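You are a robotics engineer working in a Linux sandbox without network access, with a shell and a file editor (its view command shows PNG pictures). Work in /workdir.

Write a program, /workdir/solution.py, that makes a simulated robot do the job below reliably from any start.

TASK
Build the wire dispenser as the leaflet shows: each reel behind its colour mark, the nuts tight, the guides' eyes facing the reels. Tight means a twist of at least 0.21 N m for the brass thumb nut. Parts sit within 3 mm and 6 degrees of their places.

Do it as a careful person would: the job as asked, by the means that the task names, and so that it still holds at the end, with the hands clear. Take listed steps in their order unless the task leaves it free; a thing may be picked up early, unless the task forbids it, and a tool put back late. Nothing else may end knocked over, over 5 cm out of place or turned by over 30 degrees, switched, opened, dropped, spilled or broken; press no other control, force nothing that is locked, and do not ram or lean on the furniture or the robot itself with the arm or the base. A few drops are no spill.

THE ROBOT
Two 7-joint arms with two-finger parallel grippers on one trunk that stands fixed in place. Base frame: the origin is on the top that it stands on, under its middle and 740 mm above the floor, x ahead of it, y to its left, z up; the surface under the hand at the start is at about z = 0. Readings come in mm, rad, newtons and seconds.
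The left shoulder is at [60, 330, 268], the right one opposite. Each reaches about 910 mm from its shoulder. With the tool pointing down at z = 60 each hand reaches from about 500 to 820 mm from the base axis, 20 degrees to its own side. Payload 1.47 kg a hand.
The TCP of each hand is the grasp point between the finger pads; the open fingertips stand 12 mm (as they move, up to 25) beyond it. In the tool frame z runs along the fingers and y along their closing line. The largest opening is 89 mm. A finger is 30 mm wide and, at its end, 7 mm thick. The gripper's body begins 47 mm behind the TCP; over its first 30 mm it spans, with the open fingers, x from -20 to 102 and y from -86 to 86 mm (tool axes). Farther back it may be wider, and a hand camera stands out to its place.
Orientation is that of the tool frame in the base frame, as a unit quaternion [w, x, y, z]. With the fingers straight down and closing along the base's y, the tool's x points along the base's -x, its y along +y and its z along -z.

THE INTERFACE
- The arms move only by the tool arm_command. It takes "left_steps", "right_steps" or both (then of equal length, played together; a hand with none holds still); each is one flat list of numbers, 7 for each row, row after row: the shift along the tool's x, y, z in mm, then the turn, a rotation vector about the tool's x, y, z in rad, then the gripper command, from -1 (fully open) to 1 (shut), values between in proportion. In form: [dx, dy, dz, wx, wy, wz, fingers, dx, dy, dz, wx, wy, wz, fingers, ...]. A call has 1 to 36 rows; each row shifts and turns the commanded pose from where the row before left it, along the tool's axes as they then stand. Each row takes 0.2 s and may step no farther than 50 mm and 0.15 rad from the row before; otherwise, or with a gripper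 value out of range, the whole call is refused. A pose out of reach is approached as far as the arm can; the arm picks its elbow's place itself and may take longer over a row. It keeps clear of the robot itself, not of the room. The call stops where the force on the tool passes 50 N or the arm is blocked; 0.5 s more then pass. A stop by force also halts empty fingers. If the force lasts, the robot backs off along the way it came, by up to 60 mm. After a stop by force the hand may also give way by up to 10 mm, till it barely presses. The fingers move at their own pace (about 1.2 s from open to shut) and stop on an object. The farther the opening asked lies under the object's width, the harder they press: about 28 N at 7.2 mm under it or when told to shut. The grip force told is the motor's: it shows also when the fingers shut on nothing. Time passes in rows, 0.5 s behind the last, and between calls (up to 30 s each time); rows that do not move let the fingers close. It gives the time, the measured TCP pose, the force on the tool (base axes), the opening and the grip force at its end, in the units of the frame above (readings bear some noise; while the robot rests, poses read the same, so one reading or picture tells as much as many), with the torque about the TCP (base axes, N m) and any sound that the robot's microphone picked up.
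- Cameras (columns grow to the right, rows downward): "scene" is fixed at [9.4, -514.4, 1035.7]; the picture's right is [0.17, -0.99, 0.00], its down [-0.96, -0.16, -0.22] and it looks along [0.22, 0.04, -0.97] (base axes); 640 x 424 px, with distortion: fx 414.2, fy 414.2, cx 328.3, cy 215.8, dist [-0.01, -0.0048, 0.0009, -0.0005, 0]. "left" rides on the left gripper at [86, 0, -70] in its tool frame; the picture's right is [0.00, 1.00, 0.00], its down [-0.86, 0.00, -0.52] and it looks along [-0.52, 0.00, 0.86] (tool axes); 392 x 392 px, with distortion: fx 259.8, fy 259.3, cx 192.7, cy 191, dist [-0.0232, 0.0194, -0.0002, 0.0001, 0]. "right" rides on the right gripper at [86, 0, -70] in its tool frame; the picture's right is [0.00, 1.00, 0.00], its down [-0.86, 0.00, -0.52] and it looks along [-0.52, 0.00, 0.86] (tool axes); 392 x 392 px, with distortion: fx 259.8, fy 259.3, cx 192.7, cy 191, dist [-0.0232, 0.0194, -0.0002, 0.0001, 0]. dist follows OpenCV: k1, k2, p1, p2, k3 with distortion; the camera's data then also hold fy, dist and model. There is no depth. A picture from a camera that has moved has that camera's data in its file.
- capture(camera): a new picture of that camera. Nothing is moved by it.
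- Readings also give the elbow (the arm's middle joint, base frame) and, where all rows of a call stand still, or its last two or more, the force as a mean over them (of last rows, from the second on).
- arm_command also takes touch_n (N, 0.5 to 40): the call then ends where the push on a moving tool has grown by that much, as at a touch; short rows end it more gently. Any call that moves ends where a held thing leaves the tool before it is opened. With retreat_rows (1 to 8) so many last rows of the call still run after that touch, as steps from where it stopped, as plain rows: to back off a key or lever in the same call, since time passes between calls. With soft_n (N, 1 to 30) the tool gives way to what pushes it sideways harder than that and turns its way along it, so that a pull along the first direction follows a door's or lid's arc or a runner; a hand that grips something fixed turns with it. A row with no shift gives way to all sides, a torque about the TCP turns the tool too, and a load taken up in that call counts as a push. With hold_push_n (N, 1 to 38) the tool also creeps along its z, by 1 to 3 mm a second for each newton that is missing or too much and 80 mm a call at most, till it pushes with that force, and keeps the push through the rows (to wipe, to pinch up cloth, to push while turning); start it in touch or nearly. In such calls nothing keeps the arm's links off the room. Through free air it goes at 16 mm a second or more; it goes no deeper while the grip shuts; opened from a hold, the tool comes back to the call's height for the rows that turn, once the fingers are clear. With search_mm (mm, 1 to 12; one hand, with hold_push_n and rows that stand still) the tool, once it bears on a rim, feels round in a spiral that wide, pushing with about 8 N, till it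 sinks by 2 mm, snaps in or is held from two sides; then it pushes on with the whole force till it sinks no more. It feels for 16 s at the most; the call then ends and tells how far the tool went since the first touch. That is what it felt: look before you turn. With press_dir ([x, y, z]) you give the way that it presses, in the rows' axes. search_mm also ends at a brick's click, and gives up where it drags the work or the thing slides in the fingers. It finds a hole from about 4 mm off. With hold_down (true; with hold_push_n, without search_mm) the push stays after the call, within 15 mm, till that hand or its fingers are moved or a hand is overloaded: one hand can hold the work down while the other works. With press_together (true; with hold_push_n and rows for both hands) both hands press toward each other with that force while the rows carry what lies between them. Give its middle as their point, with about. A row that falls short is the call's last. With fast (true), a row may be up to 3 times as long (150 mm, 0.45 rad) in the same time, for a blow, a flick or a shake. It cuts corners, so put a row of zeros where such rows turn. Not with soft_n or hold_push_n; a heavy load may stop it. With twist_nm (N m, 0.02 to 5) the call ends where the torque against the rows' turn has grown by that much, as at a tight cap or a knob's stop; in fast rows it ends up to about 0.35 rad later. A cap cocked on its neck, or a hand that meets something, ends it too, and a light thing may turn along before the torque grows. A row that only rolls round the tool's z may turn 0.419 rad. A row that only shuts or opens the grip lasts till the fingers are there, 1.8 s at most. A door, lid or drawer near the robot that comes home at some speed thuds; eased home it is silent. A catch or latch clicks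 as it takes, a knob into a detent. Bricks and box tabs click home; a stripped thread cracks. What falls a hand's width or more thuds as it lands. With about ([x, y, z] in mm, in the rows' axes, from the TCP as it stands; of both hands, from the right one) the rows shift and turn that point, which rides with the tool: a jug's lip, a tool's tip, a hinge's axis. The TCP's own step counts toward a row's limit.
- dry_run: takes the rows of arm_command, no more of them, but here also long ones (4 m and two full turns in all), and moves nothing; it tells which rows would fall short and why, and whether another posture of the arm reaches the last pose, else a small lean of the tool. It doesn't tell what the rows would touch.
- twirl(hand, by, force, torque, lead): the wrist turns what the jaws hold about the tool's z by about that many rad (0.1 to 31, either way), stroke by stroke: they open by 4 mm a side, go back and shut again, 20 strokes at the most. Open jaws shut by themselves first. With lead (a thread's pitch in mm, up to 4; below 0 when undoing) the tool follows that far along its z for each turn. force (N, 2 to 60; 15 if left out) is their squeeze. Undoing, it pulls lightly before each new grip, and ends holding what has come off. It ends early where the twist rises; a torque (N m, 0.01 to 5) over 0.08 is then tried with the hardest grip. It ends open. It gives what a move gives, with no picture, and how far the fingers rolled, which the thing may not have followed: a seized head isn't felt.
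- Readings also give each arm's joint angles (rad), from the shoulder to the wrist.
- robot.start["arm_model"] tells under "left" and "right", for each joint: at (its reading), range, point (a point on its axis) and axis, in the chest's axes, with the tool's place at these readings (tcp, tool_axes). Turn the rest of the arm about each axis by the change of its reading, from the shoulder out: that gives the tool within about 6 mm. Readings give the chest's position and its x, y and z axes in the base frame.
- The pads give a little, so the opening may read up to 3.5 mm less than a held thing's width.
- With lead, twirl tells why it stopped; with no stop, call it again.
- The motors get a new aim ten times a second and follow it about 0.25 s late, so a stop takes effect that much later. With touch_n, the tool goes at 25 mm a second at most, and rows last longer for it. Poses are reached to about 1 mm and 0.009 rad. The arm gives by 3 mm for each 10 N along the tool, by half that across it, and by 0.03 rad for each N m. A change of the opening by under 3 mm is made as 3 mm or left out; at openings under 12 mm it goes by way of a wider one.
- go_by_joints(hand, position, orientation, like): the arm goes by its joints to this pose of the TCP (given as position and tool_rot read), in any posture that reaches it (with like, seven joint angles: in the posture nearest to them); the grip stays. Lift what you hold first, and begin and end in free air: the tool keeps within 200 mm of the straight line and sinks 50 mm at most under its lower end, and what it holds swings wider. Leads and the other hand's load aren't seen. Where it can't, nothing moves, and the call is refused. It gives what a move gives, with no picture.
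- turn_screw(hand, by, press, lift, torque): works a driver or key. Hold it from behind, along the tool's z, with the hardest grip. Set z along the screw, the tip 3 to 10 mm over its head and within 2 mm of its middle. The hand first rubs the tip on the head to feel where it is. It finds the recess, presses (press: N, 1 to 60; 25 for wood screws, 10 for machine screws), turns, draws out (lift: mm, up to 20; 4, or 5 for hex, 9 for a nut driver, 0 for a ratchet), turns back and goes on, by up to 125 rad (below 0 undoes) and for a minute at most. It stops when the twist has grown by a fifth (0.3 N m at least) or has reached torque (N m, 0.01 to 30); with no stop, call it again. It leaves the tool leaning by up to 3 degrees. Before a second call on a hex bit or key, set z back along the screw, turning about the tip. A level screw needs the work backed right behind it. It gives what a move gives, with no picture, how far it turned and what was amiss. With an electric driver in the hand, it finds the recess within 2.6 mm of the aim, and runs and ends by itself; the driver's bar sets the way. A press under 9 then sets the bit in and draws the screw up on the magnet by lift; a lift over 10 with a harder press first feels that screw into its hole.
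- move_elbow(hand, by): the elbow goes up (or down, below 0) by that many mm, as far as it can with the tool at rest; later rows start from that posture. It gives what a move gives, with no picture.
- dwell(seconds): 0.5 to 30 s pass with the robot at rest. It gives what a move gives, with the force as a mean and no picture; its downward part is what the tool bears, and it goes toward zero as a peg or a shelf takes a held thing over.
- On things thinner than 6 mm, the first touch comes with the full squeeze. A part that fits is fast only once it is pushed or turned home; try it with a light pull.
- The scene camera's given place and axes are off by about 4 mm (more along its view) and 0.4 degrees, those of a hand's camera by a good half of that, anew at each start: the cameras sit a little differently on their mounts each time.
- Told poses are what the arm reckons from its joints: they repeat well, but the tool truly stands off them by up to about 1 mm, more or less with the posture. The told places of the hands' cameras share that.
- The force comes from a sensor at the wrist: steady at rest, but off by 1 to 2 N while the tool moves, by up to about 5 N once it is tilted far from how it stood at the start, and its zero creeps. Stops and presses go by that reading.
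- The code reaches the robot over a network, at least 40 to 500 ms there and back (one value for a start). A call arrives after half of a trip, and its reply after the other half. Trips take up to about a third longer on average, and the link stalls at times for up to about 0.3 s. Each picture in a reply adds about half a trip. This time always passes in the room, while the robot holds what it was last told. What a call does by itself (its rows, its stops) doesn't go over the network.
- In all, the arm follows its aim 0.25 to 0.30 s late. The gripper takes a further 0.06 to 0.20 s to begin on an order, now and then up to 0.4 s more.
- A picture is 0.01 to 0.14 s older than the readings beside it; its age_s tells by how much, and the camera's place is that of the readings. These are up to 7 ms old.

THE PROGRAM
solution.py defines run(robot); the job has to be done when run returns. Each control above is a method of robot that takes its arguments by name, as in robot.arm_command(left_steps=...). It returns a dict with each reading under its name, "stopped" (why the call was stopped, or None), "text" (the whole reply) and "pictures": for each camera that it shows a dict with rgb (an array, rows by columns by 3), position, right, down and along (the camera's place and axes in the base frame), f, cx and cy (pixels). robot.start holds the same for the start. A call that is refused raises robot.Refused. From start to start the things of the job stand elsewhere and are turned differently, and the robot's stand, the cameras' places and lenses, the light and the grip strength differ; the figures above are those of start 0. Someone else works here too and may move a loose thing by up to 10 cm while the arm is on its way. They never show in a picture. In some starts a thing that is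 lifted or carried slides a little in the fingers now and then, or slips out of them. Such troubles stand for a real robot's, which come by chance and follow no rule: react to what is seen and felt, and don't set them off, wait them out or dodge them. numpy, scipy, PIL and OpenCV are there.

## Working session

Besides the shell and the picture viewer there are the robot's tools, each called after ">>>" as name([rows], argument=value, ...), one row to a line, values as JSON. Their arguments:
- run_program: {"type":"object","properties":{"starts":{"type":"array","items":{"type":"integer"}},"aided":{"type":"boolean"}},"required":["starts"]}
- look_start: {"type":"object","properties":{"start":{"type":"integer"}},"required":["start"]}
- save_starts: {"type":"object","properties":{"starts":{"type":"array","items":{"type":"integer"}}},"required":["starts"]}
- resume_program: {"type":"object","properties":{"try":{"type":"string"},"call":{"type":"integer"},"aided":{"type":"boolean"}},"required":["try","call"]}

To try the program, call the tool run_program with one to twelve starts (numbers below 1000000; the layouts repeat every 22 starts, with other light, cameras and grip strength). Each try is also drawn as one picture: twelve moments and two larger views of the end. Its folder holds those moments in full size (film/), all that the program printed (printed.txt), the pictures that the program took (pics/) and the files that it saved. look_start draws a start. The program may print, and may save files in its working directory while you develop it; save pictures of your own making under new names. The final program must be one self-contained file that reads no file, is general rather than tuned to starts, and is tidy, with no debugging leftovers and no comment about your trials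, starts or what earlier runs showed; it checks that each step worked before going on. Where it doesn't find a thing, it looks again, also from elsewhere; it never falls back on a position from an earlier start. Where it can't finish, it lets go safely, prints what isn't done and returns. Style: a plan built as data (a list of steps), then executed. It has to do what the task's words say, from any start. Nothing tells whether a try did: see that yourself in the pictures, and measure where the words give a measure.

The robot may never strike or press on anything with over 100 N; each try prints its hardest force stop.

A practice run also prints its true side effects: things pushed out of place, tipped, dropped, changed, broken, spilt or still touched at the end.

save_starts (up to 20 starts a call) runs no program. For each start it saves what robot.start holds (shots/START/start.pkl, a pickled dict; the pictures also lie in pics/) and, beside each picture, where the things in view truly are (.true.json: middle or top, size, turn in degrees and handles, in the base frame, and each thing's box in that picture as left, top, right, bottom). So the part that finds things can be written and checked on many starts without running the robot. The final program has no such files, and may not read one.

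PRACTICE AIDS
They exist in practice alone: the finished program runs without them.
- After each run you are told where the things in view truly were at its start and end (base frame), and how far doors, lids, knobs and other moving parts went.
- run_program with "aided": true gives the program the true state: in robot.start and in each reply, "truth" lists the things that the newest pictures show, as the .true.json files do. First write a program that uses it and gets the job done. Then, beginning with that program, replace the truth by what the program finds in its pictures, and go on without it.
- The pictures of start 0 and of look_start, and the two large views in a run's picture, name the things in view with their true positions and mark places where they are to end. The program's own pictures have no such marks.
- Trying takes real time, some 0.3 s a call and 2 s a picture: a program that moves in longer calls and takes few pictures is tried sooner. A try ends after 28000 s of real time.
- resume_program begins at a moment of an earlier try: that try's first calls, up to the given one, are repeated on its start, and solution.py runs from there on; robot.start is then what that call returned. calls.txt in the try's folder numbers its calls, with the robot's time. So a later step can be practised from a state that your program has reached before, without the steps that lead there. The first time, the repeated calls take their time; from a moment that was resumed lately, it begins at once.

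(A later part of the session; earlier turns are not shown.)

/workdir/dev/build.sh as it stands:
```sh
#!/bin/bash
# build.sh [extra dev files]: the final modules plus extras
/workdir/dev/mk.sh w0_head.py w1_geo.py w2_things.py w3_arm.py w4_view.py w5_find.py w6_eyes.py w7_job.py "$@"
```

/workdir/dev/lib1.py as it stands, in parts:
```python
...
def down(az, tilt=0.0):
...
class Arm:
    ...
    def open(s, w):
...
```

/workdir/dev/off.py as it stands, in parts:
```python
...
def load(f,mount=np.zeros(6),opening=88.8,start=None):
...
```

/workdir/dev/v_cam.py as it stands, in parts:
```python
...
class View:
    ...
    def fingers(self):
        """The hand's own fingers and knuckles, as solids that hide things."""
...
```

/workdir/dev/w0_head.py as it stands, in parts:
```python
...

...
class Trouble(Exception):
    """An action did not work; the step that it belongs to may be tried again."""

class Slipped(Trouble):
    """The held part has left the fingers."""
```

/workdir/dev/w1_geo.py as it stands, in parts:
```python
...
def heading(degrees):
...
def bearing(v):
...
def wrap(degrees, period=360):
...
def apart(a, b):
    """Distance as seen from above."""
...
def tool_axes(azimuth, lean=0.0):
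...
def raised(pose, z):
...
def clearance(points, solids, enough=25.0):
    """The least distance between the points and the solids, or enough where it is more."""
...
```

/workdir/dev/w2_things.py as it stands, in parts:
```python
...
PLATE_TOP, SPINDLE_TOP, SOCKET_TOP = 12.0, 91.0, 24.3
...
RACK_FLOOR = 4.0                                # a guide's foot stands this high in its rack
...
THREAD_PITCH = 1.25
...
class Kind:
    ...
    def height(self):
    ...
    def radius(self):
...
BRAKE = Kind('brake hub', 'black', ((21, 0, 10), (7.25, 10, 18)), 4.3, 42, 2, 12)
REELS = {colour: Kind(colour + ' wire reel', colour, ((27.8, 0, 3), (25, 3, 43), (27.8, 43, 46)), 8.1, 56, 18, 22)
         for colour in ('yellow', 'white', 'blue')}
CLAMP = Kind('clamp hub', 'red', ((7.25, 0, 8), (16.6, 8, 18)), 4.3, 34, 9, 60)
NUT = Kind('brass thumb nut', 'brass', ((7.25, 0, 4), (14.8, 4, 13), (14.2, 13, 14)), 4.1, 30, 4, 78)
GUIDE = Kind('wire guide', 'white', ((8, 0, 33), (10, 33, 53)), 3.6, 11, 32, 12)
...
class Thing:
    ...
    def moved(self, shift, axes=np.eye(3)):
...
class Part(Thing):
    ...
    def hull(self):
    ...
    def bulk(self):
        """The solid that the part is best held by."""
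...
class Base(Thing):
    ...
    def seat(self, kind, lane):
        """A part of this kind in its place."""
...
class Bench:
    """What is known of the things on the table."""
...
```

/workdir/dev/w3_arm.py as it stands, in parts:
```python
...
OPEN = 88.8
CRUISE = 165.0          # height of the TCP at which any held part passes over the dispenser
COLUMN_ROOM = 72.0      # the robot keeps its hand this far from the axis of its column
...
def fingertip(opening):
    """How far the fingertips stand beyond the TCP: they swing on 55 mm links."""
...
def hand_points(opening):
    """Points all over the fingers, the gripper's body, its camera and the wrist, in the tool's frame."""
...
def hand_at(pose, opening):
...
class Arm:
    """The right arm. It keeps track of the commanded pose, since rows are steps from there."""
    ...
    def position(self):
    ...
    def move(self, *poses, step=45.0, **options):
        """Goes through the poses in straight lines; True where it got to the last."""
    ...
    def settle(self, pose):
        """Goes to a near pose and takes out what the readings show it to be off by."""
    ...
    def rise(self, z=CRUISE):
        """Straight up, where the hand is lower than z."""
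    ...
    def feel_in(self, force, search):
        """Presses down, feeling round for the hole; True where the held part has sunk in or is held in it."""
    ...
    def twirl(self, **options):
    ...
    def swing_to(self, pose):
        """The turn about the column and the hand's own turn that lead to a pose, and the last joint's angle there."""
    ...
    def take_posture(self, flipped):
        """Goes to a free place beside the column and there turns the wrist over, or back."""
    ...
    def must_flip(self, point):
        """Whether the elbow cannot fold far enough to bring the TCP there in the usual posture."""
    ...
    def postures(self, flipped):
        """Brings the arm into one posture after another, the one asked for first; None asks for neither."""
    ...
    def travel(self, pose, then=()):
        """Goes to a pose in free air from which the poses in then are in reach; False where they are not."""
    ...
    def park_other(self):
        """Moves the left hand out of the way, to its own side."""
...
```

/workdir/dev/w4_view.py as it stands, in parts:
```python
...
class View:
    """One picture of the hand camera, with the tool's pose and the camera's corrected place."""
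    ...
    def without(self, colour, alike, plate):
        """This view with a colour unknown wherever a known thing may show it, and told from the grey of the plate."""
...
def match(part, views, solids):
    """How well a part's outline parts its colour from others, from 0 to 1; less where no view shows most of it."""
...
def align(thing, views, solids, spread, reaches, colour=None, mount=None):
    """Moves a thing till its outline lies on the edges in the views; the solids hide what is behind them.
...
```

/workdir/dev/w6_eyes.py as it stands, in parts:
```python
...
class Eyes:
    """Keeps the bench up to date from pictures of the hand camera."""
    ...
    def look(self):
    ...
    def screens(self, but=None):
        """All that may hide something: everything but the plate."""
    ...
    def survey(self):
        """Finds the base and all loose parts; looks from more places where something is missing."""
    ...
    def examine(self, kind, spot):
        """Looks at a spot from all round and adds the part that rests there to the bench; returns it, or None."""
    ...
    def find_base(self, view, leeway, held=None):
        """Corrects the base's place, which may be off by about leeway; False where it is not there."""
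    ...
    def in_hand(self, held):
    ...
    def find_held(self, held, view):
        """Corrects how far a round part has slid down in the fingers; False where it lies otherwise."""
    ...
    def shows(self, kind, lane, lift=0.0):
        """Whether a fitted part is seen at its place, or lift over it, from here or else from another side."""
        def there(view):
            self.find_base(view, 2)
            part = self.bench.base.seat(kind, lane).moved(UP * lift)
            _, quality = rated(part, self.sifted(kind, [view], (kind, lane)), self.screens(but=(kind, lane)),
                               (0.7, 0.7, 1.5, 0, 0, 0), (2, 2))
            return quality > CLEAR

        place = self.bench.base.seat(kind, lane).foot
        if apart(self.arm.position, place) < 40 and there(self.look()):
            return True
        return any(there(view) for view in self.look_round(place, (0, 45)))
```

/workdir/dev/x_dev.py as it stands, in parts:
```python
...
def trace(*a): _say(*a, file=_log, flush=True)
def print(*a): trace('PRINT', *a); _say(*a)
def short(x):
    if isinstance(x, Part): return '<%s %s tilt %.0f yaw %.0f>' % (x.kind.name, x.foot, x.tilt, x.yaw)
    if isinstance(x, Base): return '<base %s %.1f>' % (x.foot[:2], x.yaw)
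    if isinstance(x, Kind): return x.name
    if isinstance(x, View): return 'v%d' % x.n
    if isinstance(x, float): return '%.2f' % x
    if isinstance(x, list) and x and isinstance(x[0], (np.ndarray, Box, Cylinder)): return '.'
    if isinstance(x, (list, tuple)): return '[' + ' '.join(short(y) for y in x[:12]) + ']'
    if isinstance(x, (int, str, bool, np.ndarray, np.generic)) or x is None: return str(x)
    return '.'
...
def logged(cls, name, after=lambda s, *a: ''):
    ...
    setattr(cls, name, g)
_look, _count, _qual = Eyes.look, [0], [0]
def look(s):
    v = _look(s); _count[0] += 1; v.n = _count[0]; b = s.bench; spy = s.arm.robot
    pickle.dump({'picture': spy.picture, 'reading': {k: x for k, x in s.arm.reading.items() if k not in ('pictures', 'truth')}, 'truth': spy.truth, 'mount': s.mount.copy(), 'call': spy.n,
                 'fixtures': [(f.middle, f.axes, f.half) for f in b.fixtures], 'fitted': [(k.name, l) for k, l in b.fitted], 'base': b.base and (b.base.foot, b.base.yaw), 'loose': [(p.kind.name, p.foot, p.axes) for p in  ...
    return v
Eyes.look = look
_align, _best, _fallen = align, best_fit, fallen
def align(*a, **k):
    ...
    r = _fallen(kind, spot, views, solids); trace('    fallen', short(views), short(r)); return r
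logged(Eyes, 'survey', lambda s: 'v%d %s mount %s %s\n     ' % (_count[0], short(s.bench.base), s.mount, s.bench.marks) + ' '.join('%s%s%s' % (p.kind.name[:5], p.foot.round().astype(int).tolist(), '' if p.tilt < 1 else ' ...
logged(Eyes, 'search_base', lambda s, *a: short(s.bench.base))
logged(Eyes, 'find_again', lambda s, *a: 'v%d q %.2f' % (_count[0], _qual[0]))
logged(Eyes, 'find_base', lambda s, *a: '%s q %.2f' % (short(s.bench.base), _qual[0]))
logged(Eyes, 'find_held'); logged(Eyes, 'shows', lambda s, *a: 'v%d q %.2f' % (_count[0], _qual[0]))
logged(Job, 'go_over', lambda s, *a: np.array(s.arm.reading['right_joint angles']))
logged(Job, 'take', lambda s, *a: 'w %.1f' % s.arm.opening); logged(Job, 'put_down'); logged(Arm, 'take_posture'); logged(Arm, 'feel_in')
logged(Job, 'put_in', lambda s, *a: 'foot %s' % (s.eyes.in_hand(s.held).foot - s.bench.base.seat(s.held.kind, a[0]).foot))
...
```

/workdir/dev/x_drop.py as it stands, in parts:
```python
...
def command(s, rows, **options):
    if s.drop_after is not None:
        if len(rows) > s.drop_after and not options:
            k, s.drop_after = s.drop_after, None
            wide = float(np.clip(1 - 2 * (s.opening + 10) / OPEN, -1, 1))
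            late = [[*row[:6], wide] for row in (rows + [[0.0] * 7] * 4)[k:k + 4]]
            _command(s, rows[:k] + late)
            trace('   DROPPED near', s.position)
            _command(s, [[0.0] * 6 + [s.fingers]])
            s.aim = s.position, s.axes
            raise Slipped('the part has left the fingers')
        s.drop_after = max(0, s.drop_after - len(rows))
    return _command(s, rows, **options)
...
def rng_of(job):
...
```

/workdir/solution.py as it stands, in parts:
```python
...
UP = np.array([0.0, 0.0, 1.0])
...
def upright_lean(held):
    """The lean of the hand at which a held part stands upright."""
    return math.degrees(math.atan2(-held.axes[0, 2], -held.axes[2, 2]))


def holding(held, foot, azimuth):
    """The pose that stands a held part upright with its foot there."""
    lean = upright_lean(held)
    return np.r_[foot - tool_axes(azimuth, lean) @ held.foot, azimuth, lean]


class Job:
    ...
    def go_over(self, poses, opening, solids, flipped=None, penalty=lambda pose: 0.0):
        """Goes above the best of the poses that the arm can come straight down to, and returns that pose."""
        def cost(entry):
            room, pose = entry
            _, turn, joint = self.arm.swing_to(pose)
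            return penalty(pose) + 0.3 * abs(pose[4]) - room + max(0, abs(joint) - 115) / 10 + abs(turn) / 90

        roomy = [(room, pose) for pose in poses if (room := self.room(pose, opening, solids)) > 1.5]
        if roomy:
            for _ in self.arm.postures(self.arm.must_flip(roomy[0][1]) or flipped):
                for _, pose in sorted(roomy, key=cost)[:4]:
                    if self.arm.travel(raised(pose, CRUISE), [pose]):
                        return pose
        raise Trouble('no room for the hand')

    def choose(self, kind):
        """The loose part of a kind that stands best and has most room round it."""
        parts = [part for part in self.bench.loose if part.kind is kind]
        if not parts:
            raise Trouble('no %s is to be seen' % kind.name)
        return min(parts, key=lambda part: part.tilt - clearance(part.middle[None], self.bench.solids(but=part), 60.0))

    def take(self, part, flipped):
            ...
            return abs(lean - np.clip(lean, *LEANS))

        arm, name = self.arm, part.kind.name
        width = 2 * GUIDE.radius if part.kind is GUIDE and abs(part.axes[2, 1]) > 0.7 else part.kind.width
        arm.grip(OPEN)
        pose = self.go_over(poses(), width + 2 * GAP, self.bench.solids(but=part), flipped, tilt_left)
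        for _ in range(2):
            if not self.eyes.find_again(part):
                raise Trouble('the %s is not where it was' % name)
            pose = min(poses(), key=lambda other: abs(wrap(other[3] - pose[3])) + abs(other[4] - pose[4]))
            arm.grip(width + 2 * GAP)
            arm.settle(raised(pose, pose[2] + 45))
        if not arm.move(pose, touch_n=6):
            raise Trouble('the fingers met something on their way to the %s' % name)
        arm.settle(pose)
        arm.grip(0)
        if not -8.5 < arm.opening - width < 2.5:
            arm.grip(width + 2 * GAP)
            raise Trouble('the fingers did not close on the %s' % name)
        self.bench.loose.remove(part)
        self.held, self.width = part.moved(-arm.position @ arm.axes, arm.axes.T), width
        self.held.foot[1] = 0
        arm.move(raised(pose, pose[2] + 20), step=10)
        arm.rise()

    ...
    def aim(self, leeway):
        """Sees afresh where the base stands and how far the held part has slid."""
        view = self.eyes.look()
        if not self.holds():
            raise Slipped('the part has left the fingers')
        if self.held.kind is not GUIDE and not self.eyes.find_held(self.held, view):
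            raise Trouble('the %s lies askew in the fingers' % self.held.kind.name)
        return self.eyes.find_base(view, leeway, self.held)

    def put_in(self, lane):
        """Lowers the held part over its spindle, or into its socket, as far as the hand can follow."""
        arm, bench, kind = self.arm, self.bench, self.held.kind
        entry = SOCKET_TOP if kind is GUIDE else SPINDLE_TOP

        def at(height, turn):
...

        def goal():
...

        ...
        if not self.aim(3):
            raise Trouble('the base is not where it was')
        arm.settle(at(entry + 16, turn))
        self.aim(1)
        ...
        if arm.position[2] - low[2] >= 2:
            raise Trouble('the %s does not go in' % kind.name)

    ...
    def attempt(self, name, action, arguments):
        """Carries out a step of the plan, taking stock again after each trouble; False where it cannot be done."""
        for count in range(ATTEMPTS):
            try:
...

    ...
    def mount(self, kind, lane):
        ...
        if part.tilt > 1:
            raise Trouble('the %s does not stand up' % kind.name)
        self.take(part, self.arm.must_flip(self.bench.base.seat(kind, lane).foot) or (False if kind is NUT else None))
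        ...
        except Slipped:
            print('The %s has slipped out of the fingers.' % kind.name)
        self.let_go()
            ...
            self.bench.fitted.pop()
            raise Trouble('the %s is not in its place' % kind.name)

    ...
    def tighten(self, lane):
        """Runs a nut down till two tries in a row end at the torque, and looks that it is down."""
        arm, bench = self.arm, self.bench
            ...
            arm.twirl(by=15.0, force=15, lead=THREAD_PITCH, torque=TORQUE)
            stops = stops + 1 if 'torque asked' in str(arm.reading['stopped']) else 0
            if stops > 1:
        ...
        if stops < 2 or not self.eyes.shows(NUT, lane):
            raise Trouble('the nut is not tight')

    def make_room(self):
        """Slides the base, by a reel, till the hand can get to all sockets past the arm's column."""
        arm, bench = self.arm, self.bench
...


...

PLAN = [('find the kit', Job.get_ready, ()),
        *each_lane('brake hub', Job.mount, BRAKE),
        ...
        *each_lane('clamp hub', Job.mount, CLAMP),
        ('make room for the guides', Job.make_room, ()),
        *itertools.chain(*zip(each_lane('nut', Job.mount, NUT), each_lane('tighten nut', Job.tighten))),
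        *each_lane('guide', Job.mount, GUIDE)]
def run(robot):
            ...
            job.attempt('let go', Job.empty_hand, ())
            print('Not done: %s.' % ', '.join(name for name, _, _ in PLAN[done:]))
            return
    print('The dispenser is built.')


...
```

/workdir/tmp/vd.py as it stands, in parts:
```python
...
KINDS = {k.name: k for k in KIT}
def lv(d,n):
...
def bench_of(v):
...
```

```bash
cd /workdir && cat > tmp/t17.py <<'E'
# replay of shows qualities on a run's saved views
import os; os.environ['MODS']='w0_head w1_geo w2_things w3_arm w4_view w5_find w6_eyes'
exec(open('/workdir/tmp/vd.py').read())
import collections
class A: column=np.array([60.,-330,0])
res=collections.defaultdict(list)
for d in sys.argv[1:]:
    for line in open(d+'/trace.txt'):
        m=re.match(r'\s+shows (.*?) (\d)( [\d.]+)? -> (\w+) v(\d+) q ([\d.]+)',line)
        if m:
            k=KINDS[m[1]]; lane=int(m[2]); lift=float(m[3] or 0); v=lv(d,int(m[5])); b=bench_of(v); e=Eyes(A,b); e.find_base(v,2)
            def q(lift,lane=lane):
                part=b.base.seat(k,lane).moved(UP*lift); sc=e.screens(but=(k,lane)); vs=[v.without(k.colour,[],b.base.plate)]
                p,s=align(part,vs,sc,(0.7,0.7,1.5,0,0,0),(2,2)); return s,match(p,vs,sc),match(p,[v],sc)
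            res['shows',k.name,m[4]].append(q(lift))
            if k is NUT: res['wrong height',k.name,lift].append(q(7-lift))
            if lane<2 and (k,lane+1) not in b.fitted: res['absent',k.name].append(q(lift,lane+1))
np.set_printoptions(precision=2)
for key in sorted(res,key=str): print(key,len(res[key]),'min',np.min(res[key],0),'med',np.median(res[key],0),'max',np.max(res[key],0))
E
python tmp/t17.py runs/020_* runs/021_*
```

```text
('absent', 'brake hub') 23 min [0.06 0.   0.  ] med [0.17 0.01 0.  ] max [0.31 0.05 0.01]
('absent', 'brass thumb nut') 12 min [ 0.15 -0.   -0.  ] med [0.24 0.   0.  ] max [0.62 0.   0.  ]
('absent', 'clamp hub') 8 min [0. 0. 0.] med [0.06 0.   0.  ] max [0.19 0.   0.  ]
('absent', 'white wire reel') 5 min [ 0.13 -0.   -0.04] med [0.21 0.   0.05] max [0.27 0.   0.1 ]
('absent', 'wire guide') 7 min [ 0.16  0.   -0.12] med [ 0.36  0.   -0.07] max [0.5  0.11 0.01]
('absent', 'yellow wire reel') 5 min [0.15 0.   0.  ] med [0.17 0.   0.  ] max [0.24 0.   0.  ]
('shows', 'blue wire reel', 'True') 5 min [0.87 0.87 0.87] med [0.98 0.98 0.98] max [1.   0.99 0.99]
('shows', 'brake hub', 'True') 33 min [0.65 0.29 0.77] med [0.79 0.6  0.91] max [0.88 0.97 0.99]
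('shows', 'brass thumb nut', 'True') 18 min [0.55 0.54 0.54] med [0.84 0.91 0.91] max [0.93 0.99 0.99]
('shows', 'clamp hub', 'True') 12 min [0.8  0.97 0.97] med [0.86 0.98 0.98] max [1.   0.98 0.98]
('shows', 'white wire reel', 'True') 5 min [0.94 0.9  0.25] med [0.98 0.98 0.36] max [1.   0.99 0.51]
('shows', 'wire guide', 'False') 1 min [0.36 0.04 0.04] med [0.36 0.04 0.04] max [0.36 0.04 0.04]
('shows', 'wire guide', 'True') 8 min [ 0.42  0.54 -0.02] med [0.85 0.9  0.11] max [0.93 0.93 0.23]
('shows', 'yellow wire reel', 'True') 5 min [0.97 0.81 0.81] med [0.98 0.9  0.9 ] max [1.   0.94 0.94]
('wrong height', 'brass thumb nut', 0.0) 9 min [0.21 0.18 0.18] med [0.28 0.31 0.31] max [0.38 0.62 0.62]
('wrong height', 'brass thumb nut', 7.0) 9 min [0.14 0.15 0.15] med [0.25 0.4  0.4 ] max [0.3  0.65 0.65]
```

```bash
cd /workdir && python - <<'E'
s=open('dev/w6_eyes.py').read()
a=s.index("            part = self.bench.base.seat(kind, lane).moved(UP * lift)")
b=s.index("        place = self.bench.base.seat(kind, lane).foot")
s=s[:a]+'''            views, screens = [view.without(kind.colour, [], self.bench.base.plate)], self.screens(but=(kind, lane))
            part, support = align(self.bench.base.seat(kind, lane).moved(UP * lift), views, screens,
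                                  (0.7, 0.7, 1.5, 0, 0, 0), (2, 2))
            return support > 0.48 and match(part, views, screens) > 0.2

'''+s[b:]
open('dev/w6_eyes.py','w').write(s)
s=open('dev/w0_head.py').read()
s=s.replace('''class Slipped(Trouble):
    """The held part has left the fingers."""
''','''class Slipped(Trouble):
    """The held part has left the fingers."""


class NoRoom(Trouble):
    """The hand cannot get to where it is wanted."""
''')
open('dev/w0_head.py','w').write(s)
E
cat > dev/w7_job.py <<'E'


# ---------------------------------------------------------------- grips

GAP = 8.0                                           # between each open finger and a part
NARROW_GAP = 4.5                                    # the same where a part has fallen
LEANS = (-60, -55, -45, -30, -15, 0, 15, 30, 35)    # as far as the hand can lean with its fingertips at the table
PADS = ((12, 0), (6, 0), (4, 6), (4, -6), (3, 11.5), (3, -11.5))    # points of a pad: from its tip, from its middle


@dataclass
class Grip:
    """A pose of the hand, the opening of the fingers on the way there, and how much speaks against it."""
    pose: np.ndarray
    opening: float
    cost: float = 0.0


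def standing_grips(part):
    """Grips on a standing part, with the lowest corner of the fingertips at its kind's height."""
    kind = part.kind
    azimuths = part.yaw + np.array([0, 180]) if kind is GUIDE else np.arange(0, 360, 15)
    for lean, azimuth in itertools.product((0, 12, 24), azimuths):
        corner = min(9.0, lean / 2)
        anchor = part.foot + UP * (kind.tips + (15 - corner) * math.sin(math.radians(lean)))
        place = anchor - tool_axes(azimuth, lean) @ [corner, 0, fingertip(kind.width)]
        yield Grip(np.r_[place, azimuth, lean], kind.width + 2 * GAP, 0.3 * lean)


def fallen_grips(part):
    """Grips across the axis or by the ends of a part that rests in any way; the cheapest turn it upright soonest."""
    anchor, floor = part.bulk.middle, PLATE_TOP * (part.lowest > PLATE_TOP - 3)
    for azimuth in (bearing(part.axes[:, 2]) if part.tilt > 1 else part.yaw) + np.arange(0, 360, 15):
        closing = heading(azimuth + 90)
        askew = abs(wrap(math.degrees(math.asin(np.clip(closing @ part.axes[:, 2], -1, 1))), 90))
        extent = (part.hull - anchor) @ closing
        middle, width = anchor + closing * (extent.min() + extent.max()) / 2, np.ptp(extent)
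        for lean, (depth, aside) in itertools.product(LEANS if askew < 20 else (), PADS):
            axes = tool_axes(azimuth, lean)
            pose = np.r_[middle - axes @ [aside, 0, fingertip(width) - depth], azimuth, lean]
            lift = max(0.0, floor + 0.7 - hand_at(pose, width)[:, 2].min())
            if lift < 2.5:
                pose[2] += lift
                held = part.moved(-pose[:3] @ axes, axes.T)
                turns, rest = resting(held)
                fall = max(0.0, lowest(held.hull, rest) - lowest(hand_points(round(width)), rest))
                cost = 20 * turns + (askew + fall) / 2 - depth / 3 + lift + abs(lean) / 20
                yield Grip(pose, width + 2 * NARROW_GAP, cost)


def lowest(points, lean):
    """The height over the TCP of the lowest of some points that ride with the tool."""
    return (points @ tool_axes(0, lean)[2]).min()


def upright_lean(held):
    """The lean of the hand at which a held part stands upright."""
    return math.degrees(math.atan2(-held.axes[0, 2], -held.axes[2, 2]))


def resting(held):
    """How many quarter turns from upright a held part can be set down, and the lean of the hand for that."""
    if abs(held.axes[1, 2]) > 0.7:
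        return 1, 0.0
    leans = [(abs(turns) % (2 if held.kind in REELS.values() else 4), wrap(upright_lean(held) + 90 * turns))
             for turns in (-1, 0, 1, 2)]
    return min((turns, lean) for turns, lean in leans if LEANS[0] - 2 < lean < LEANS[-1] + 2)


def holding(held, foot, azimuth):
    """The pose that stands a held part upright with its foot there."""
    lean = upright_lean(held)
    return np.r_[foot - tool_axes(azimuth, lean) @ held.foot, azimuth, lean]


# ---------------------------------------------------------------- the job

SOCKET_RADIUS = 141.0   # a guide can be put into a socket this far from the column
TORQUE = 0.34           # N m, on a nut
ATTEMPTS = 6


class Job:
    def __init__(self, robot):
        self.arm, self.bench = Arm(robot), Bench()
        self.eyes = Eyes(self.arm, self.bench)
        self.held = None        # the part in the fingers, in the tool's frame
        self.width = 0.0        # what it measures between them

    def room(self, grip, solids):
        """How far the hand stays from the solids, the table and the arm's column as it comes down to a grip."""
        points = hand_at(grip.pose, grip.opening)
        points = np.vstack([points, points[points[:, 2] < 30] + 15 * UP])
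        column = np.linalg.norm(points[:, :2] - self.arm.column[:2], axis=1).min() - COLUMN_ROOM
        return min(clearance(points, solids, 10.0), column + 2, 10.0 if points[:, 2].min() > 0 else -1.0)

    def go_over(self, grips, solids, flipped=None):
        """Goes above the best of the grips that the arm can come straight down to, and returns that grip."""
        def cost(grip):
            _, turn, joint = self.arm.swing_to(grip.pose)
            return grip.cost + max(0, abs(joint) - 115) / 10 + abs(turn) / 90

        grips = [replace(grip, cost=grip.cost - room) for grip in grips if (room := self.room(grip, solids)) > 1.5]
        for _ in self.arm.postures(self.arm.must_flip(grips[0].pose) or flipped) if grips else ():
            tried = {}
            for grip in sorted(grips, key=cost):
                azimuths = tried.setdefault(round(grip.pose[4]), set())
                if len(azimuths) < 5 and round(grip.pose[3]) not in azimuths:
                    azimuths.add(round(grip.pose[3]))
                    if self.arm.travel(raised(grip.pose, CRUISE), [grip.pose]):
                        return grip
        raise NoRoom('no room for the hand')

    def come_down(self, grip):
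        """Lowers the open fingers to a grip, feeling for anything in their way."""
        if self.arm.move(grip.pose, touch_n=6):
            self.arm.settle(grip.pose)
        elif self.arm.position[2] > grip.pose[2] + 3:
            raise Trouble('the fingers met something on their way down')

    def seize(self, part, grip, least):
        """Grips a loose part, which has to measure at least so much, and lifts it."""
        arm = self.arm
        self.come_down(grip)
        arm.grip(0)
        if not least < arm.opening < grip.opening - 4:
            arm.grip(grip.opening)
            raise Trouble('the fingers did not close on the %s' % part.kind.name)
        self.bench.loose.remove(part)
        self.held, self.width = part.moved(-arm.position @ arm.axes, arm.axes.T), arm.opening
        self.held.foot[1] -= (self.held.hull[:, 1].min() + self.held.hull[:, 1].max()) / 2
        arm.move(raised(grip.pose, grip.pose[2] + 20), step=10)
        arm.rise()

    def take(self, part, flipped):
        """Takes a standing part, looking on the way down that it is still there; False where it is hemmed in."""
        self.arm.grip(OPEN)
        try:
            grip = self.go_over(standing_grips(part), self.bench.solids(but=part), flipped)
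        except NoRoom:
            return False
        for _ in range(2):
            if not self.eyes.confirm(part, [self.eyes.look()], 3):
                raise Trouble('the %s is not where it was' % part.kind.name)
            grip = min(standing_grips(part), key=lambda other: np.abs(wrap(other.pose[3:] - grip.pose[3:])).sum())
            self.arm.grip(grip.opening)
            self.arm.settle(raised(grip.pose, grip.pose[2] + 45))
        self.seize(part, grip, part.kind.width - 8.5)
        return True

    def pick_up(self, part):
        """Takes a part however it rests."""
        grip = self.go_over(fallen_grips(part), self.bench.solids(but=part))
        self.arm.grip(grip.opening)
        self.arm.settle(raised(grip.pose, grip.pose[2] + 45))
        self.seize(part, grip, 4)

    def holds(self):
        return self.held is not None and self.arm.opening > max(3, self.width - 8.5)

    def let_go(self):
        self.arm.grip(self.width + 2 * GAP)
        self.held = None
        self.arm.rise()

    def put_down(self):
        """Sets the held part on a free place, as near to upright as the hand can turn it; returns where.

        A part that has to lie is laid square to the arm's reach, where the hand can lean both ways along it.
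        """
        arm, held, solids = self.arm, self.held, self.bench.solids()
        places = [arm.column + radius * heading(side) for radius in (290, 340, 390) for side in range(-65, 41, 7)]
        places.sort(key=lambda place: -clearance(place[None], solids, 200.0))
        lean = resting(held)[1]
        z = max(0.7 - lowest(hand_points(round(self.width)), lean), -2 - lowest(held.hull, lean))
        grips = []
        for (rank, place), turn in itertools.product(enumerate(places[:6]), range(0, 360, 30)):
            side = bearing(place - arm.column)
            axes = tool_axes(side + turn, lean)
            cost = rank + 10 * abs(heading(side) @ axes @ held.axes[:, 2]) + 5 * abs(heading(side) @ axes[:, 2])
            grips.append(Grip(np.r_[(place - axes @ held.middle)[:2], z, side + turn, lean], self.width + 2 * GAP, cost))
        pose = self.go_over(grips, solids).pose
        arm.move(raised(pose, z + 25))
        arm.move(pose, step=3, touch_n=3)
        spot = self.eyes.in_hand(held).middle
        self.let_go()
        return spot

    def choose(self, kind):
        """The loose part of a kind that has fallen, or else the one with most room round it."""
        def urgency(part):
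            room = clearance(part.middle[None], self.bench.solids(but=part), 60.0)
            return part.foot[2] > RACK_FLOOR + 1 or part.tilt > 1, room

        parts = [part for part in self.bench.loose if part.kind is kind]
        if not parts:
            raise Trouble('no %s is to be seen' % kind.name)
        return max(parts, key=urgency)

    def fetch(self, kind, flipped):
        """Takes a part of a kind; one that has fallen or is hemmed in is first stood on a free place."""
        part = self.choose(kind)
        for _ in range(5):
            if part.tilt < 1 and self.take(part, flipped):
                return
            self.pick_up(part)
            spot = self.put_down()
            self.arm.grip(OPEN)
            part = self.eyes.examine(kind, spot)
            if part is None:
                raise Trouble('the %s is not where it was set down' % kind.name)
        raise Trouble('the %s does not stand up' % kind.name)

    def aim(self, leeway):
        """Sees afresh where the base stands and how far the held part has slid."""
        view = self.eyes.look()
        if not self.holds():
            raise Slipped('the part has left the fingers')
        if self.held.kind is not GUIDE and not self.eyes.find_held(self.held, view):
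            raise Trouble('the %s lies askew in the fingers' % self.held.kind.name)
        return self.eyes.find_base(view, leeway, self.held)

    def put_in(self, lane):
        """Lowers the held part over its spindle, or into its socket, as far as the hand can follow."""
        arm, bench, kind = self.arm, self.bench, self.held.kind
        entry = SOCKET_TOP if kind is GUIDE else SPINDLE_TOP

        def at(height, turn):
            return holding(self.held, raised(bench.base.seat(kind, lane).foot, height), bench.base.yaw + turn)

        def goal():
            palm = hand_at(at(0, 0), 60)[np.abs(hand_points(60)[:, 1]) < 10, 2].min()
            seat = kind.seat + THREAD_LENGTH * (kind is NUT)
            return seat if kind is GUIDE else max(seat, SPINDLE_TOP + 4 - palm)

        place = bench.base.seat(kind, lane).foot
        grips = [Grip(at(goal(), turn), kind.width + 2 * GAP) for turn in range(0, 360, 180 if kind is GUIDE else 15)]
        solids = [solid for solid in bench.solids() if kind is GUIDE or apart(solid.middle, place) > 1]
        turn = self.go_over(grips, solids).pose[3] - bench.base.yaw
        if not self.aim(3):
            raise Trouble('the base is not where it was')
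        arm.settle(at(entry + 16, turn))
        self.aim(1)
        arm.settle(at(entry + 16, turn))
        low, bears = at(goal(), turn), goal() < kind.seat + 0.1 or kind is NUT
        if arm.move(at(entry + 3, turn), touch_n=5):
            arm.settle(at(entry + 3, turn))
            arm.move(raised(low, low[2] - 2 * bears), touch_n=5)
        for _ in range(3):
            if arm.position[2] - low[2] < 2:
                return
            if not bears:
                arm.rise(low[2] + 80)
            found = arm.feel_in(7, 4)
            if kind is GUIDE and found and apart(arm.position, low) < 4:
                return
            if kind is not GUIDE:
                self.aim(1)
                low = at(goal(), turn)
        if arm.position[2] - low[2] >= 2:
            raise Trouble('the %s does not go in' % kind.name)

    def empty_hand(self):
        self.arm.rise()
        if self.holds():
            self.put_down()
        self.held = None
        self.arm.grip(OPEN)

    def attempt(self, name, action, arguments):
        """Carries out a step of the plan, taking stock again after each trouble; False where it cannot be done."""
        for count in range(ATTEMPTS):
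            try:
                if count:
                    self.empty_hand()
                    self.eyes.survey()
                action(self, *arguments)
                return True
            except (Trouble, self.arm.robot.Refused) as trouble:
                print('%s: %s' % (name, trouble))
        return False

    # The steps of the plan.

    def get_ready(self):
        self.arm.park_other()
        self.arm.take_posture(False)
        self.eyes.survey()

    def mount(self, kind, lane):
        """Fetches a part, puts it in its place and looks that it is there."""
        near_column = self.arm.must_flip(self.bench.base.seat(kind, lane).foot)
        self.fetch(kind, near_column or (False if kind is NUT else None))
        try:
            self.put_in(lane)
        except Slipped:
            print('The %s has slipped out of the fingers.' % kind.name)
        self.let_go()
        self.bench.fitted.append((kind, lane))
        if not self.eyes.shows(kind, lane, THREAD_LENGTH * (kind is NUT)):
            self.bench.fitted.pop()
            raise Trouble('the %s is not in its place' % kind.name)

    def mount_reel(self, lane):
        self.mount(REELS[self.bench.marks[lane]], lane)

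    def reach_for(self, kind, lane, z, turns, flipped=None):
        """Brings the open fingers round a fitted part, with the TCP at z; returns the grip."""
        base, opening = self.bench.base, kind.width + 2 * GAP
        foot = base.seat(kind, lane).foot
        self.arm.grip(opening)
        grips = [Grip(np.r_[foot[:2], z, base.yaw + turn, 0], opening) for turn in turns]
        grip = self.go_over(grips, [solid for solid in self.bench.solids() if apart(solid.middle, foot) > 1], flipped)
        self.come_down(grip)
        return grip

    def tighten(self, lane):
        """Runs a nut down till two tries in a row end at the torque, and looks that it is down."""
        arm, stops = self.arm, 0
        if arm.flipped:
            arm.take_posture(False)
        grip = self.reach_for(NUT, lane, NUT.seat + 8.5 + fingertip(NUT.width), range(0, 360, 15), False)
        for _ in range(7):
            arm.settle(np.r_[grip.pose[:3], arm.pose[3], 0])
            arm.twirl(by=15.0, force=15, lead=THREAD_PITCH, torque=TORQUE)
            stops = stops + 1 if 'torque asked' in str(arm.reading['stopped']) else 0
            if stops > 1:
                break
        arm.grip(grip.opening)
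        arm.rise()
        if stops < 2 or not self.eyes.shows(NUT, lane):
            raise Trouble('the nut is not tight')

    def make_room(self):
        """Slides the base, by a reel, till the hand can get to all sockets past the arm's column."""
        arm, bench = self.arm, self.bench
        for _ in range(3):
            lane = min(range(3), key=lambda lane: arm.radius(bench.base.seat(GUIDE, lane).foot))
            socket, way = bench.base.seat(GUIDE, lane).foot, bench.base.axes[:, 1]
            if arm.radius(socket) >= SOCKET_RADIUS:
                return
            length = next(length for length in itertools.count() if arm.radius(socket + length * way) > SOCKET_RADIUS + 5)
            grip = self.reach_for(REELS[bench.marks[lane]], lane, 55, (0, 15, -15, 180, 165, 195))
            arm.grip(0)
            arm.move(np.r_[grip.pose[:3] + way * (length + 8), grip.pose[3:]], step=3)
            arm.settle(np.r_[arm.position[:2], grip.pose[2:]])
            arm.grip(grip.opening)
            arm.rise()
            arm.grip(OPEN)
            self.eyes.survey()


def each_lane(name, action, *arguments):
    return [('%s %d' % (name, lane + 1), action, (*arguments, lane)) for lane in range(3)]


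PLAN = [('find the kit', Job.get_ready, ()),
        *each_lane('brake hub', Job.mount, BRAKE),
        *each_lane('reel', Job.mount_reel),
        *each_lane('clamp hub', Job.mount, CLAMP),
        ('make room for the guides', Job.make_room, ()),
        *itertools.chain(*zip(each_lane('nut', Job.mount, NUT), each_lane('tighten nut', Job.tighten))),
        *each_lane('guide', Job.mount, GUIDE)]


def run(robot):
    job = Job(robot)
    for done, step in enumerate(PLAN):
        if not job.attempt(*step):
            job.attempt('let go', Job.empty_hand, ())
            print('Not done: %s.' % ', '.join(name for name, _, _ in PLAN[done:]))
            return
    print('The dispenser is built.')
E
python - <<'E'
s=open('/workdir/dev/x_dev.py').read()
s=s.replace("'fixtures': [(f.middle, f.axes, f.half) for f in b.fixtures]","'fixtures': [(f.middle, f.axes, f.half) for f in b.rack + b.leaflet], 'marks': b.marks")
a=s.index("_align, _best, _fallen"); b=s.index("logged(Eyes, 'survey'")
s=s[:a]+'''_align, _match, _fallen, _spots = align, match, fallen, spots
_qual.append(0)
def align(*a, **k):
    r = _align(*a, **k); _qual[0] = r[1]; return r
def match(*a):
    r = _match(*a); _qual[1] = r; return r
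def fallen(kind, spot, views, *a):
    r = _fallen(kind, spot, views, *a)
    T = [t for t in _truth[0] or [] if t['name'] == kind.name]
    t = min(T, key=lambda t: np.linalg.norm(t['centre'] - r[0].middle)) if T else None
    trace('    fallen', short(views), spot, short(r), t and 'TRUE off %s tilt %s' % (r[0].middle - t['centre'], t['tilt'])); return r
def spots(views, kind, heights, plate):
    r = _spots(views, kind, heights, plate)
    if len(heights) > 1: trace('    spots', kind.name, r.round().astype(int).tolist()[:5])
    return r
_confirm = Eyes.confirm
def confirm(s, part, views, leeway):
    r = _confirm(s, part, views, leeway)
    if len(views) == 1 or not r: trace('  confirm', short(part), '->', r, 'v%d q %.2f %.2f' % (_count[0], *_qual))
    return r
Eyes.confirm = confirm
'''+s[b:]
s=s.replace("logged(Eyes, 'find_again', lambda s, *a: 'v%d q %.2f' % (_count[0], _qual[0]))\n","")
s=s.replace("logged(Eyes, 'shows', lambda s, *a: 'v%d q %.2f' % (_count[0], _qual[0]))","logged(Eyes, 'shows', lambda s, *a: 'v%d q %.2f %.2f' % (_count[0], *_qual))")
s=s.replace("_look, _count, _qual = Eyes.look, [0], [0]","_look, _count, _qual, _truth = Eyes.look, [0], [0], [None]")
s=s.replace("b = s.bench; spy = s.arm.robot\n","b = s.bench; spy = s.arm.robot; _truth[0] = spy.truth\n")
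s=s.replace("    if isinstance(x, Kind): return x.name\n","    if isinstance(x, Kind): return x.name\n    if isinstance(x, Grip): return '<%s open %.0f cost %.0f>' % (x.pose, x.opening, x.cost)\n")
s=s.replace("(np.ndarray, Box, Cylinder)): return '.'","(np.ndarray, Box, Cylinder, Grip)): return '.'")
s=s.replace("logged(Job, 'take', lambda s, *a: 'w %.1f' % s.arm.opening); logged(Job, 'put_down')","logged(Job, 'seize', lambda s, *a: 'w %.1f' % s.arm.opening); logged(Job, 'put_down', lambda s: s.arm.pose)")
open('/workdir/dev/x_dev.py','w').write(s)
E
cat > dev/x_test.py <<'E'


# ---- dev only: random drops, no tightening
THREAD_LENGTH = 0.0
object.__setattr__(NUT, 'seat', 85)
PLAN = [step for step in PLAN if not step[0].startswith('tighten')]
DROP_RATE, DROP_MOST = 0.3, 4
_put_in = Job.put_in
def put_in(s, lane):
    rng = rng_of(s)
    if not hasattr(s, 'dropped'): s.dropped = []
    key = s.held.kind, lane
    if key not in s.dropped and len(s.dropped) < DROP_MOST and rng.random() < DROP_RATE:
        s.dropped.append(key); s.arm.drop_after = int(rng.integers(0, 14))
    try: _put_in(s, lane)
    finally: s.arm.drop_after = None
Job.put_in = put_in
E
dev/build.sh x_dev.py x_drop.py x_test.py && echo ok && cat tmp/t2.py | head -40; cat tmp/ds.py
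```

```text
ok
exec(open('tmp/ds.py').read())
col=[Cylinder([60,-330,0],UP,66,15),Cylinder([60,-330,0],UP,48,330)]
M={}
for d in runs():
    S=[load(f'{d}/s{k}.pkl') for k in range(3)]; C=[load(f'{d}/c{k}.pkl') for k in range(4)]
    T=truth(d); b0=tbase(T); t=time.time()
    b,s=find_base(S,col); e0=np.r_[b.foot[:2]-b0.foot[:2],wrap(b.yaw-b0.yaw)]
    m=np.zeros(6); V=S+C
    b,s2=align(b,V,col+b.solids()[1:],[5,5,0,0,0,2,3,3,4,.3,.3,.3],(7,5,3,2,2),mount=m); M[num(d)]=m
    L=find_leaflet(V,col+b.solids())
    tl=[x for x in T if x['name']=='leaflet' and x['centre'][1]<0]; tl=tl[0] if tl else {'centre':np.zeros(3),'yaw':0}; A=turned(tl['yaw']+90)
    e=L[0].middle-L[0].axes@[10,0,150]; 
    print(num(d),e0,'%.2f'%s,np.r_[b.foot[:2]-b0.foot[:2],wrap(b.yaw-b0.yaw)],'%.2f'%s2,m,''.join(c[0] for c in read_marks(b,V)),'leaf',((e-tl['centre'])@A)[:2]+[96.5,0],'%.0f %.0f'%(wrap(bearing(L[0].axes[:,1])-tl['yaw'],180),L[0].half[1]),'%.1fs'%(time.time()-t))
pickle.dump(M,open('tmp/mounts2.pkl','wb'))
import os; os.environ.setdefault('MODS','w0_head w1_geo w2_things w3_arm w4_view w5_find')
exec(open('/workdir/dev/off.py').read())
import collections
def truth_run(d): return truth(d)
KINDS = {k.name: k for k in (BRAKE, CLAMP, NUT, GUIDE, *REELS.values())}
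MOUNTS=pickle.load(open('/workdir/tmp/mounts.pkl','rb'))
MOUNTS={k:m*[1,1,1,.0573,.0573,.0573] for k,m in MOUNTS.items()}
if os.path.exists('/workdir/tmp/mounts2.pkl'): MOUNTS=pickle.load(open('/workdir/tmp/mounts2.pkl','rb'))
def num(d): return int(re.search(r'start(\d+)',d).group(1))
def tpart(t):
    k=KINDS[t['name']]; return Part(np.array(t['centre'])-UP*(k.height/2 if k is not GUIDE else 26), turned(t['yaw']), k)
def tbase(T):
    for t in T:
        if t['name']=='dispenser base': return Base(np.array(t['centre'][:2]+[0.]),turned(t['yaw']))
def jobs(): return sorted(glob.glob('/workdir/runs/01[78]_start*'),key=num)
def files(d,tag='*'): return sorted(glob.glob(d+'/[0-9]*_%s.pkl'%tag))
def ld(f): return load(f,MOUNTS[num(f)])
def crop(v,things,half=40,S=4,solids=(),centre=None):
    im=cv2.resize(np.pad(v.rgb,((100,100),(100,100),(0,0))),None,fx=S,fy=S,interpolation=cv2.INTER_CUBIC)
    for p,c in zip(things,((0,255,255),(255,0,255),(255,255,0))):
        o=p.outline(v)[0]
        for q in np.round((v.project(o[v.sees(o,solids)])+100.5)*S-0.5).astype(int): cv2.circle(im,tuple(map(int,q)),1,c,-1)
    c=(v.project(things[0].middle if centre is None else centre)+100).astype(int)
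    return im[max(0,c[1]-half)*S:(c[1]+half)*S,max(0,c[0]-half)*S:(c[0]+half)*S]
def heldpart(v): return Part(v.rec['foot'],v.rec['axes'],KINDS[v.rec['kind']]).moved(v.tcp,v.tool)
```

```bash
cd /workdir && python - <<'E'
s=open('dev/w7_job.py').read()
s=s.replace('''    def seize(self, part, grip, least):
        """Grips a loose part, which has to measure at least so much, and lifts it."""''','''    def seize(self, part, grip, least, most):
        """Grips a loose part, whose width has to lie between least and most, and lifts it."""''')
s=s.replace("if not least < arm.opening < grip.opening - 4:","if not least < arm.opening < most:")
s=s.replace("self.seize(part, grip, part.kind.width - 8.5)","self.seize(part, grip, part.kind.width - 8.5, part.kind.width + 2.5)")
s=s.replace("self.seize(part, grip, 4)","self.seize(part, grip, 4, grip.opening - NARROW_GAP)")
open('dev/w7_job.py','w').write(s)
E
cat > tmp/t18.py <<'E'
# replay of the first survey and of find_held
import os; os.environ['MODS']='w0_head w1_geo w2_things w3_arm w4_view w5_find w6_eyes w7_job'
exec(open('/workdir/tmp/vd.py').read())
import time
class A:
    column=np.array([60.,-330,0]); flipped=False
    def travel(s,p): return True
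    def radius(s,p): return apart(p,s.column)
for d in sys.argv[1:]:
    b=Bench(); e=Eyes(A(),b); n=[0]; T={}
    def look():
        n[0]+=1; p=pickle.load(open('%s/v%03d.pkl'%(d,n[0]),'rb'))
        for t in p['truth'] or []: T[t['name'],tuple(t['centre'])]=t
        return View(p['picture'],p['reading'],e.mount)
    e.look=look; t0=time.time(); e.survey()
    errs=[min(apart(p.foot,c) for (nm,c) in T if nm==p.kind.name) for p in b.loose]
    print(d,n,len(b.loose),'max err %.1f'%max(errs),b.marks,len(b.leaflet),'%.0fs'%(time.time()-t0),flush=True)
E
(python tmp/t18.py runs/020_* runs/021_start3[0134] > tmp/o0.txt 2>&1 & python tmp/t18.py runs/021_start3[678] runs/021_start4* > tmp/o1.txt 2>&1; wait); cat tmp/o0.txt tmp/o1.txt; grep -h find_held runs/020_start24/trace.txt | head -3; cat tmp/t9.py tmp/t10.py | head -60
```

```text
runs/020_start22 [9] 15 max err 1.8 ('yellow', 'white', 'blue') 1 11s
runs/020_start24 [9] 15 max err 1.2 ('yellow', 'white', 'blue') 1 11s
runs/020_start29 [9] 15 max err 1.4 ('yellow', 'white', 'blue') 1 10s
runs/021_start30 [9] 15 max err 1.2 ('yellow', 'white', 'blue') 1 10s
runs/021_start31 [9] 15 max err 2.0 ('yellow', 'white', 'blue') 1 11s
runs/021_start33 [9] 15 max err 1.4 ('yellow', 'white', 'blue') 1 11s
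runs/021_start34 [9] 15 max err 1.3 ('yellow', 'white', 'blue') 1 10s
runs/021_start36 [9] 15 max err 0.9 ('yellow', 'white', 'blue') 1 11s
runs/021_start37 [9] 15 max err 1.2 ('yellow', 'white', 'blue') 1 10s
runs/021_start38 [9] 15 max err 1.3 ('yellow', 'white', 'blue') 1 10s
runs/021_start40 [9] 15 max err 1.5 ('yellow', 'white', 'blue') 1 10s
runs/021_start41 [9] 15 max err 1.7 ('yellow', 'white', 'blue') 1 11s
runs/021_start47 [9] 15 max err 1.3 ('yellow', 'white', 'blue') 1 11s
  find_held <brake hub [ 0.2  0.0 25.4] tilt 180 yaw -75> v12 -> True 
  find_held <brake hub [ 0.2  0.0 25.4] tilt 180 yaw -75> v13 -> True 
  find_held <brake hub [-0.3  0.0 25.8] tilt 180 yaw -45> v17 -> True 
exec(open('tmp/ds.py').read())
col=[Cylinder([60,-330,0],UP,66,15),Cylinder([60,-330,0],UP,48,330)]
R=collections.defaultdict(list); Q=collections.defaultdict(list); odd=[]; rng=np.random.default_rng(0)
for d in jobs():
    base=None; F=files(d); prev=None
    for i,f in enumerate(F):
        if not ('held' in f or 'seated' in f or 'base' in f): continue
        v=ld(f); T=v.rec['truth']; base=tbase(T) or base
        if base is None: continue
        b=Bench(); b.base=base; b.fitted=[(KINDS[k],l) for k,l in v.rec['fitted']]
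        if 'held' in f:
            if 'pick' in F[i-1]: prev=None; continue
            kind=KINDS[v.rec['kind']]
            solids=col+b.solids()[1:]+heldpart(v).solids()
            g=Base(base.foot+np.r_[rng.normal(0,1,2),0],turned(base.yaw+rng.normal(0,0.3)))
            q,s=align(g,[v],solids,(3,3,0,0,0,1),(5,3,2,2))
            lane=len([1 for k,l in b.fitted if k.seat==kind.seat and k.width==kind.width])
            e=q.seat(kind,lane).foot-base.seat(kind,lane).foot
            R[kind.name.split()[-1]+kind.name[0]*(kind.width<50)].append([*(e@v.tool)[:2],s,np.nan if prev is None else np.linalg.norm(e-prev)]); prev=e
            if s<0.6 or np.linalg.norm(e)>2.5: odd.append((f[14:],e,round(s,2)))
        elif 'seated' in f:
            kind=KINDS[v.rec['kind']]; lane=v.rec['lane']
            q,s=align(base,[v],col+b.solids()[1:],(3,3,0,0,0,1),(5,3,2,2)); b.base=q
            b.fitted=b.fitted[:-1]; p=q.seat(kind,lane); solids=col+b.solids()[1:]
            a,sup=align(p,[v],solids,(0.7,0.7,4,0,0,0),(4,3,2,2))
            Q[kind.name.split()[-1]+kind.name[0]*(kind.width<50)].append([match(p,[v],solids),sup,a.foot[2]-p.foot[2],s])
for k,x in R.items():
    x=np.array(x); print('%-8s'%k,'mean',x.mean(0)[:2],'sd',x.std(0)[:2],'sup',np.percentile(x[:,2],[0,5,50]),'step',np.nanpercentile(x[:,3],[50,95,100]))
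for o in odd[:20]: print(*o)
for k,x in Q.items():
    x=np.array(x); print('%-8s'%k,'match',np.percentile(x[:,0],[0,5,50]),'sup',np.percentile(x[:,1],[0,5,50]),'dz',np.percentile(x[:,2],[0,5,50,95,100]),'base',np.percentile(x[:,3],[0,50]))
exec(open('tmp/ds.py').read())
col=[Cylinder([60,-330,0],UP,66,15),Cylinder([60,-330,0],UP,48,330)]
Q=collections.defaultdict(list)
def feats(p,v,solids):
    a,sup=align(p,[v],solids,(0.5,0.5,2,0,0,0),(2,2))
    S=list(sightings(a.outline,[v],solids))
    if not S: return None
    o=S[0][1]
    ins=v.across(o,v.colours[p.kind.colour],np.array([-3.]))[2].mean()
    val=v.across(o,v.rgb,np.array([-1.5,1.5]))[2]; st=np.linalg.norm(val[:,0]-val[:,1],axis=1)
    return [ins,sup,np.median(st),a.foot[2]-p.foot[2]]
for d in jobs():
    base=None
    for f in files(d,'seated'):
        v=ld(f); T=v.rec['truth']; base=tbase(T) or base
        b=Bench(); b.base=base; b.fitted=[(KINDS[k],l) for k,l in v.rec['fitted']]
        kind=KINDS[v.rec['kind']]; lane=v.rec['lane']
        q,s=align(base,[v],col+b.solids()[1:],(3,3,0,0,0,1),(5,3,2,2)); b.base=q
        nxt={BRAKE:list(REELS.values())[lane],CLAMP:NUT,NUT:GUIDE,GUIDE:None}.get(kind,CLAMP)
        negs=[(nxt,lane)]*(nxt is not None)+[(kind,lane+1)]*(lane<2 and kind in (BRAKE,GUIDE))
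        for k,l in negs:
            x=feats(q.seat(k,l),v,col+b.solids()[1:])
            if x: Q[k.name,'neg'].append(x)
        b.fitted=b.fitted[:-1]; Q[kind.name,'pos'].append(feats(q.seat(kind,lane),v,col+b.solids()[1:]))
for k,x in sorted(Q.items()):
    x=np.array(x); q=[0,5,50] if k[1]=='pos' else [100,95,50]; print('%-18s %s'%k,len(x),'in',np.percentile(x[:,0],q),'sup',np.percentile(x[:,1],q),'step',np.percentile(x[:,2],q),'dz',np.percentile(x[:,3],[0,100]))
```

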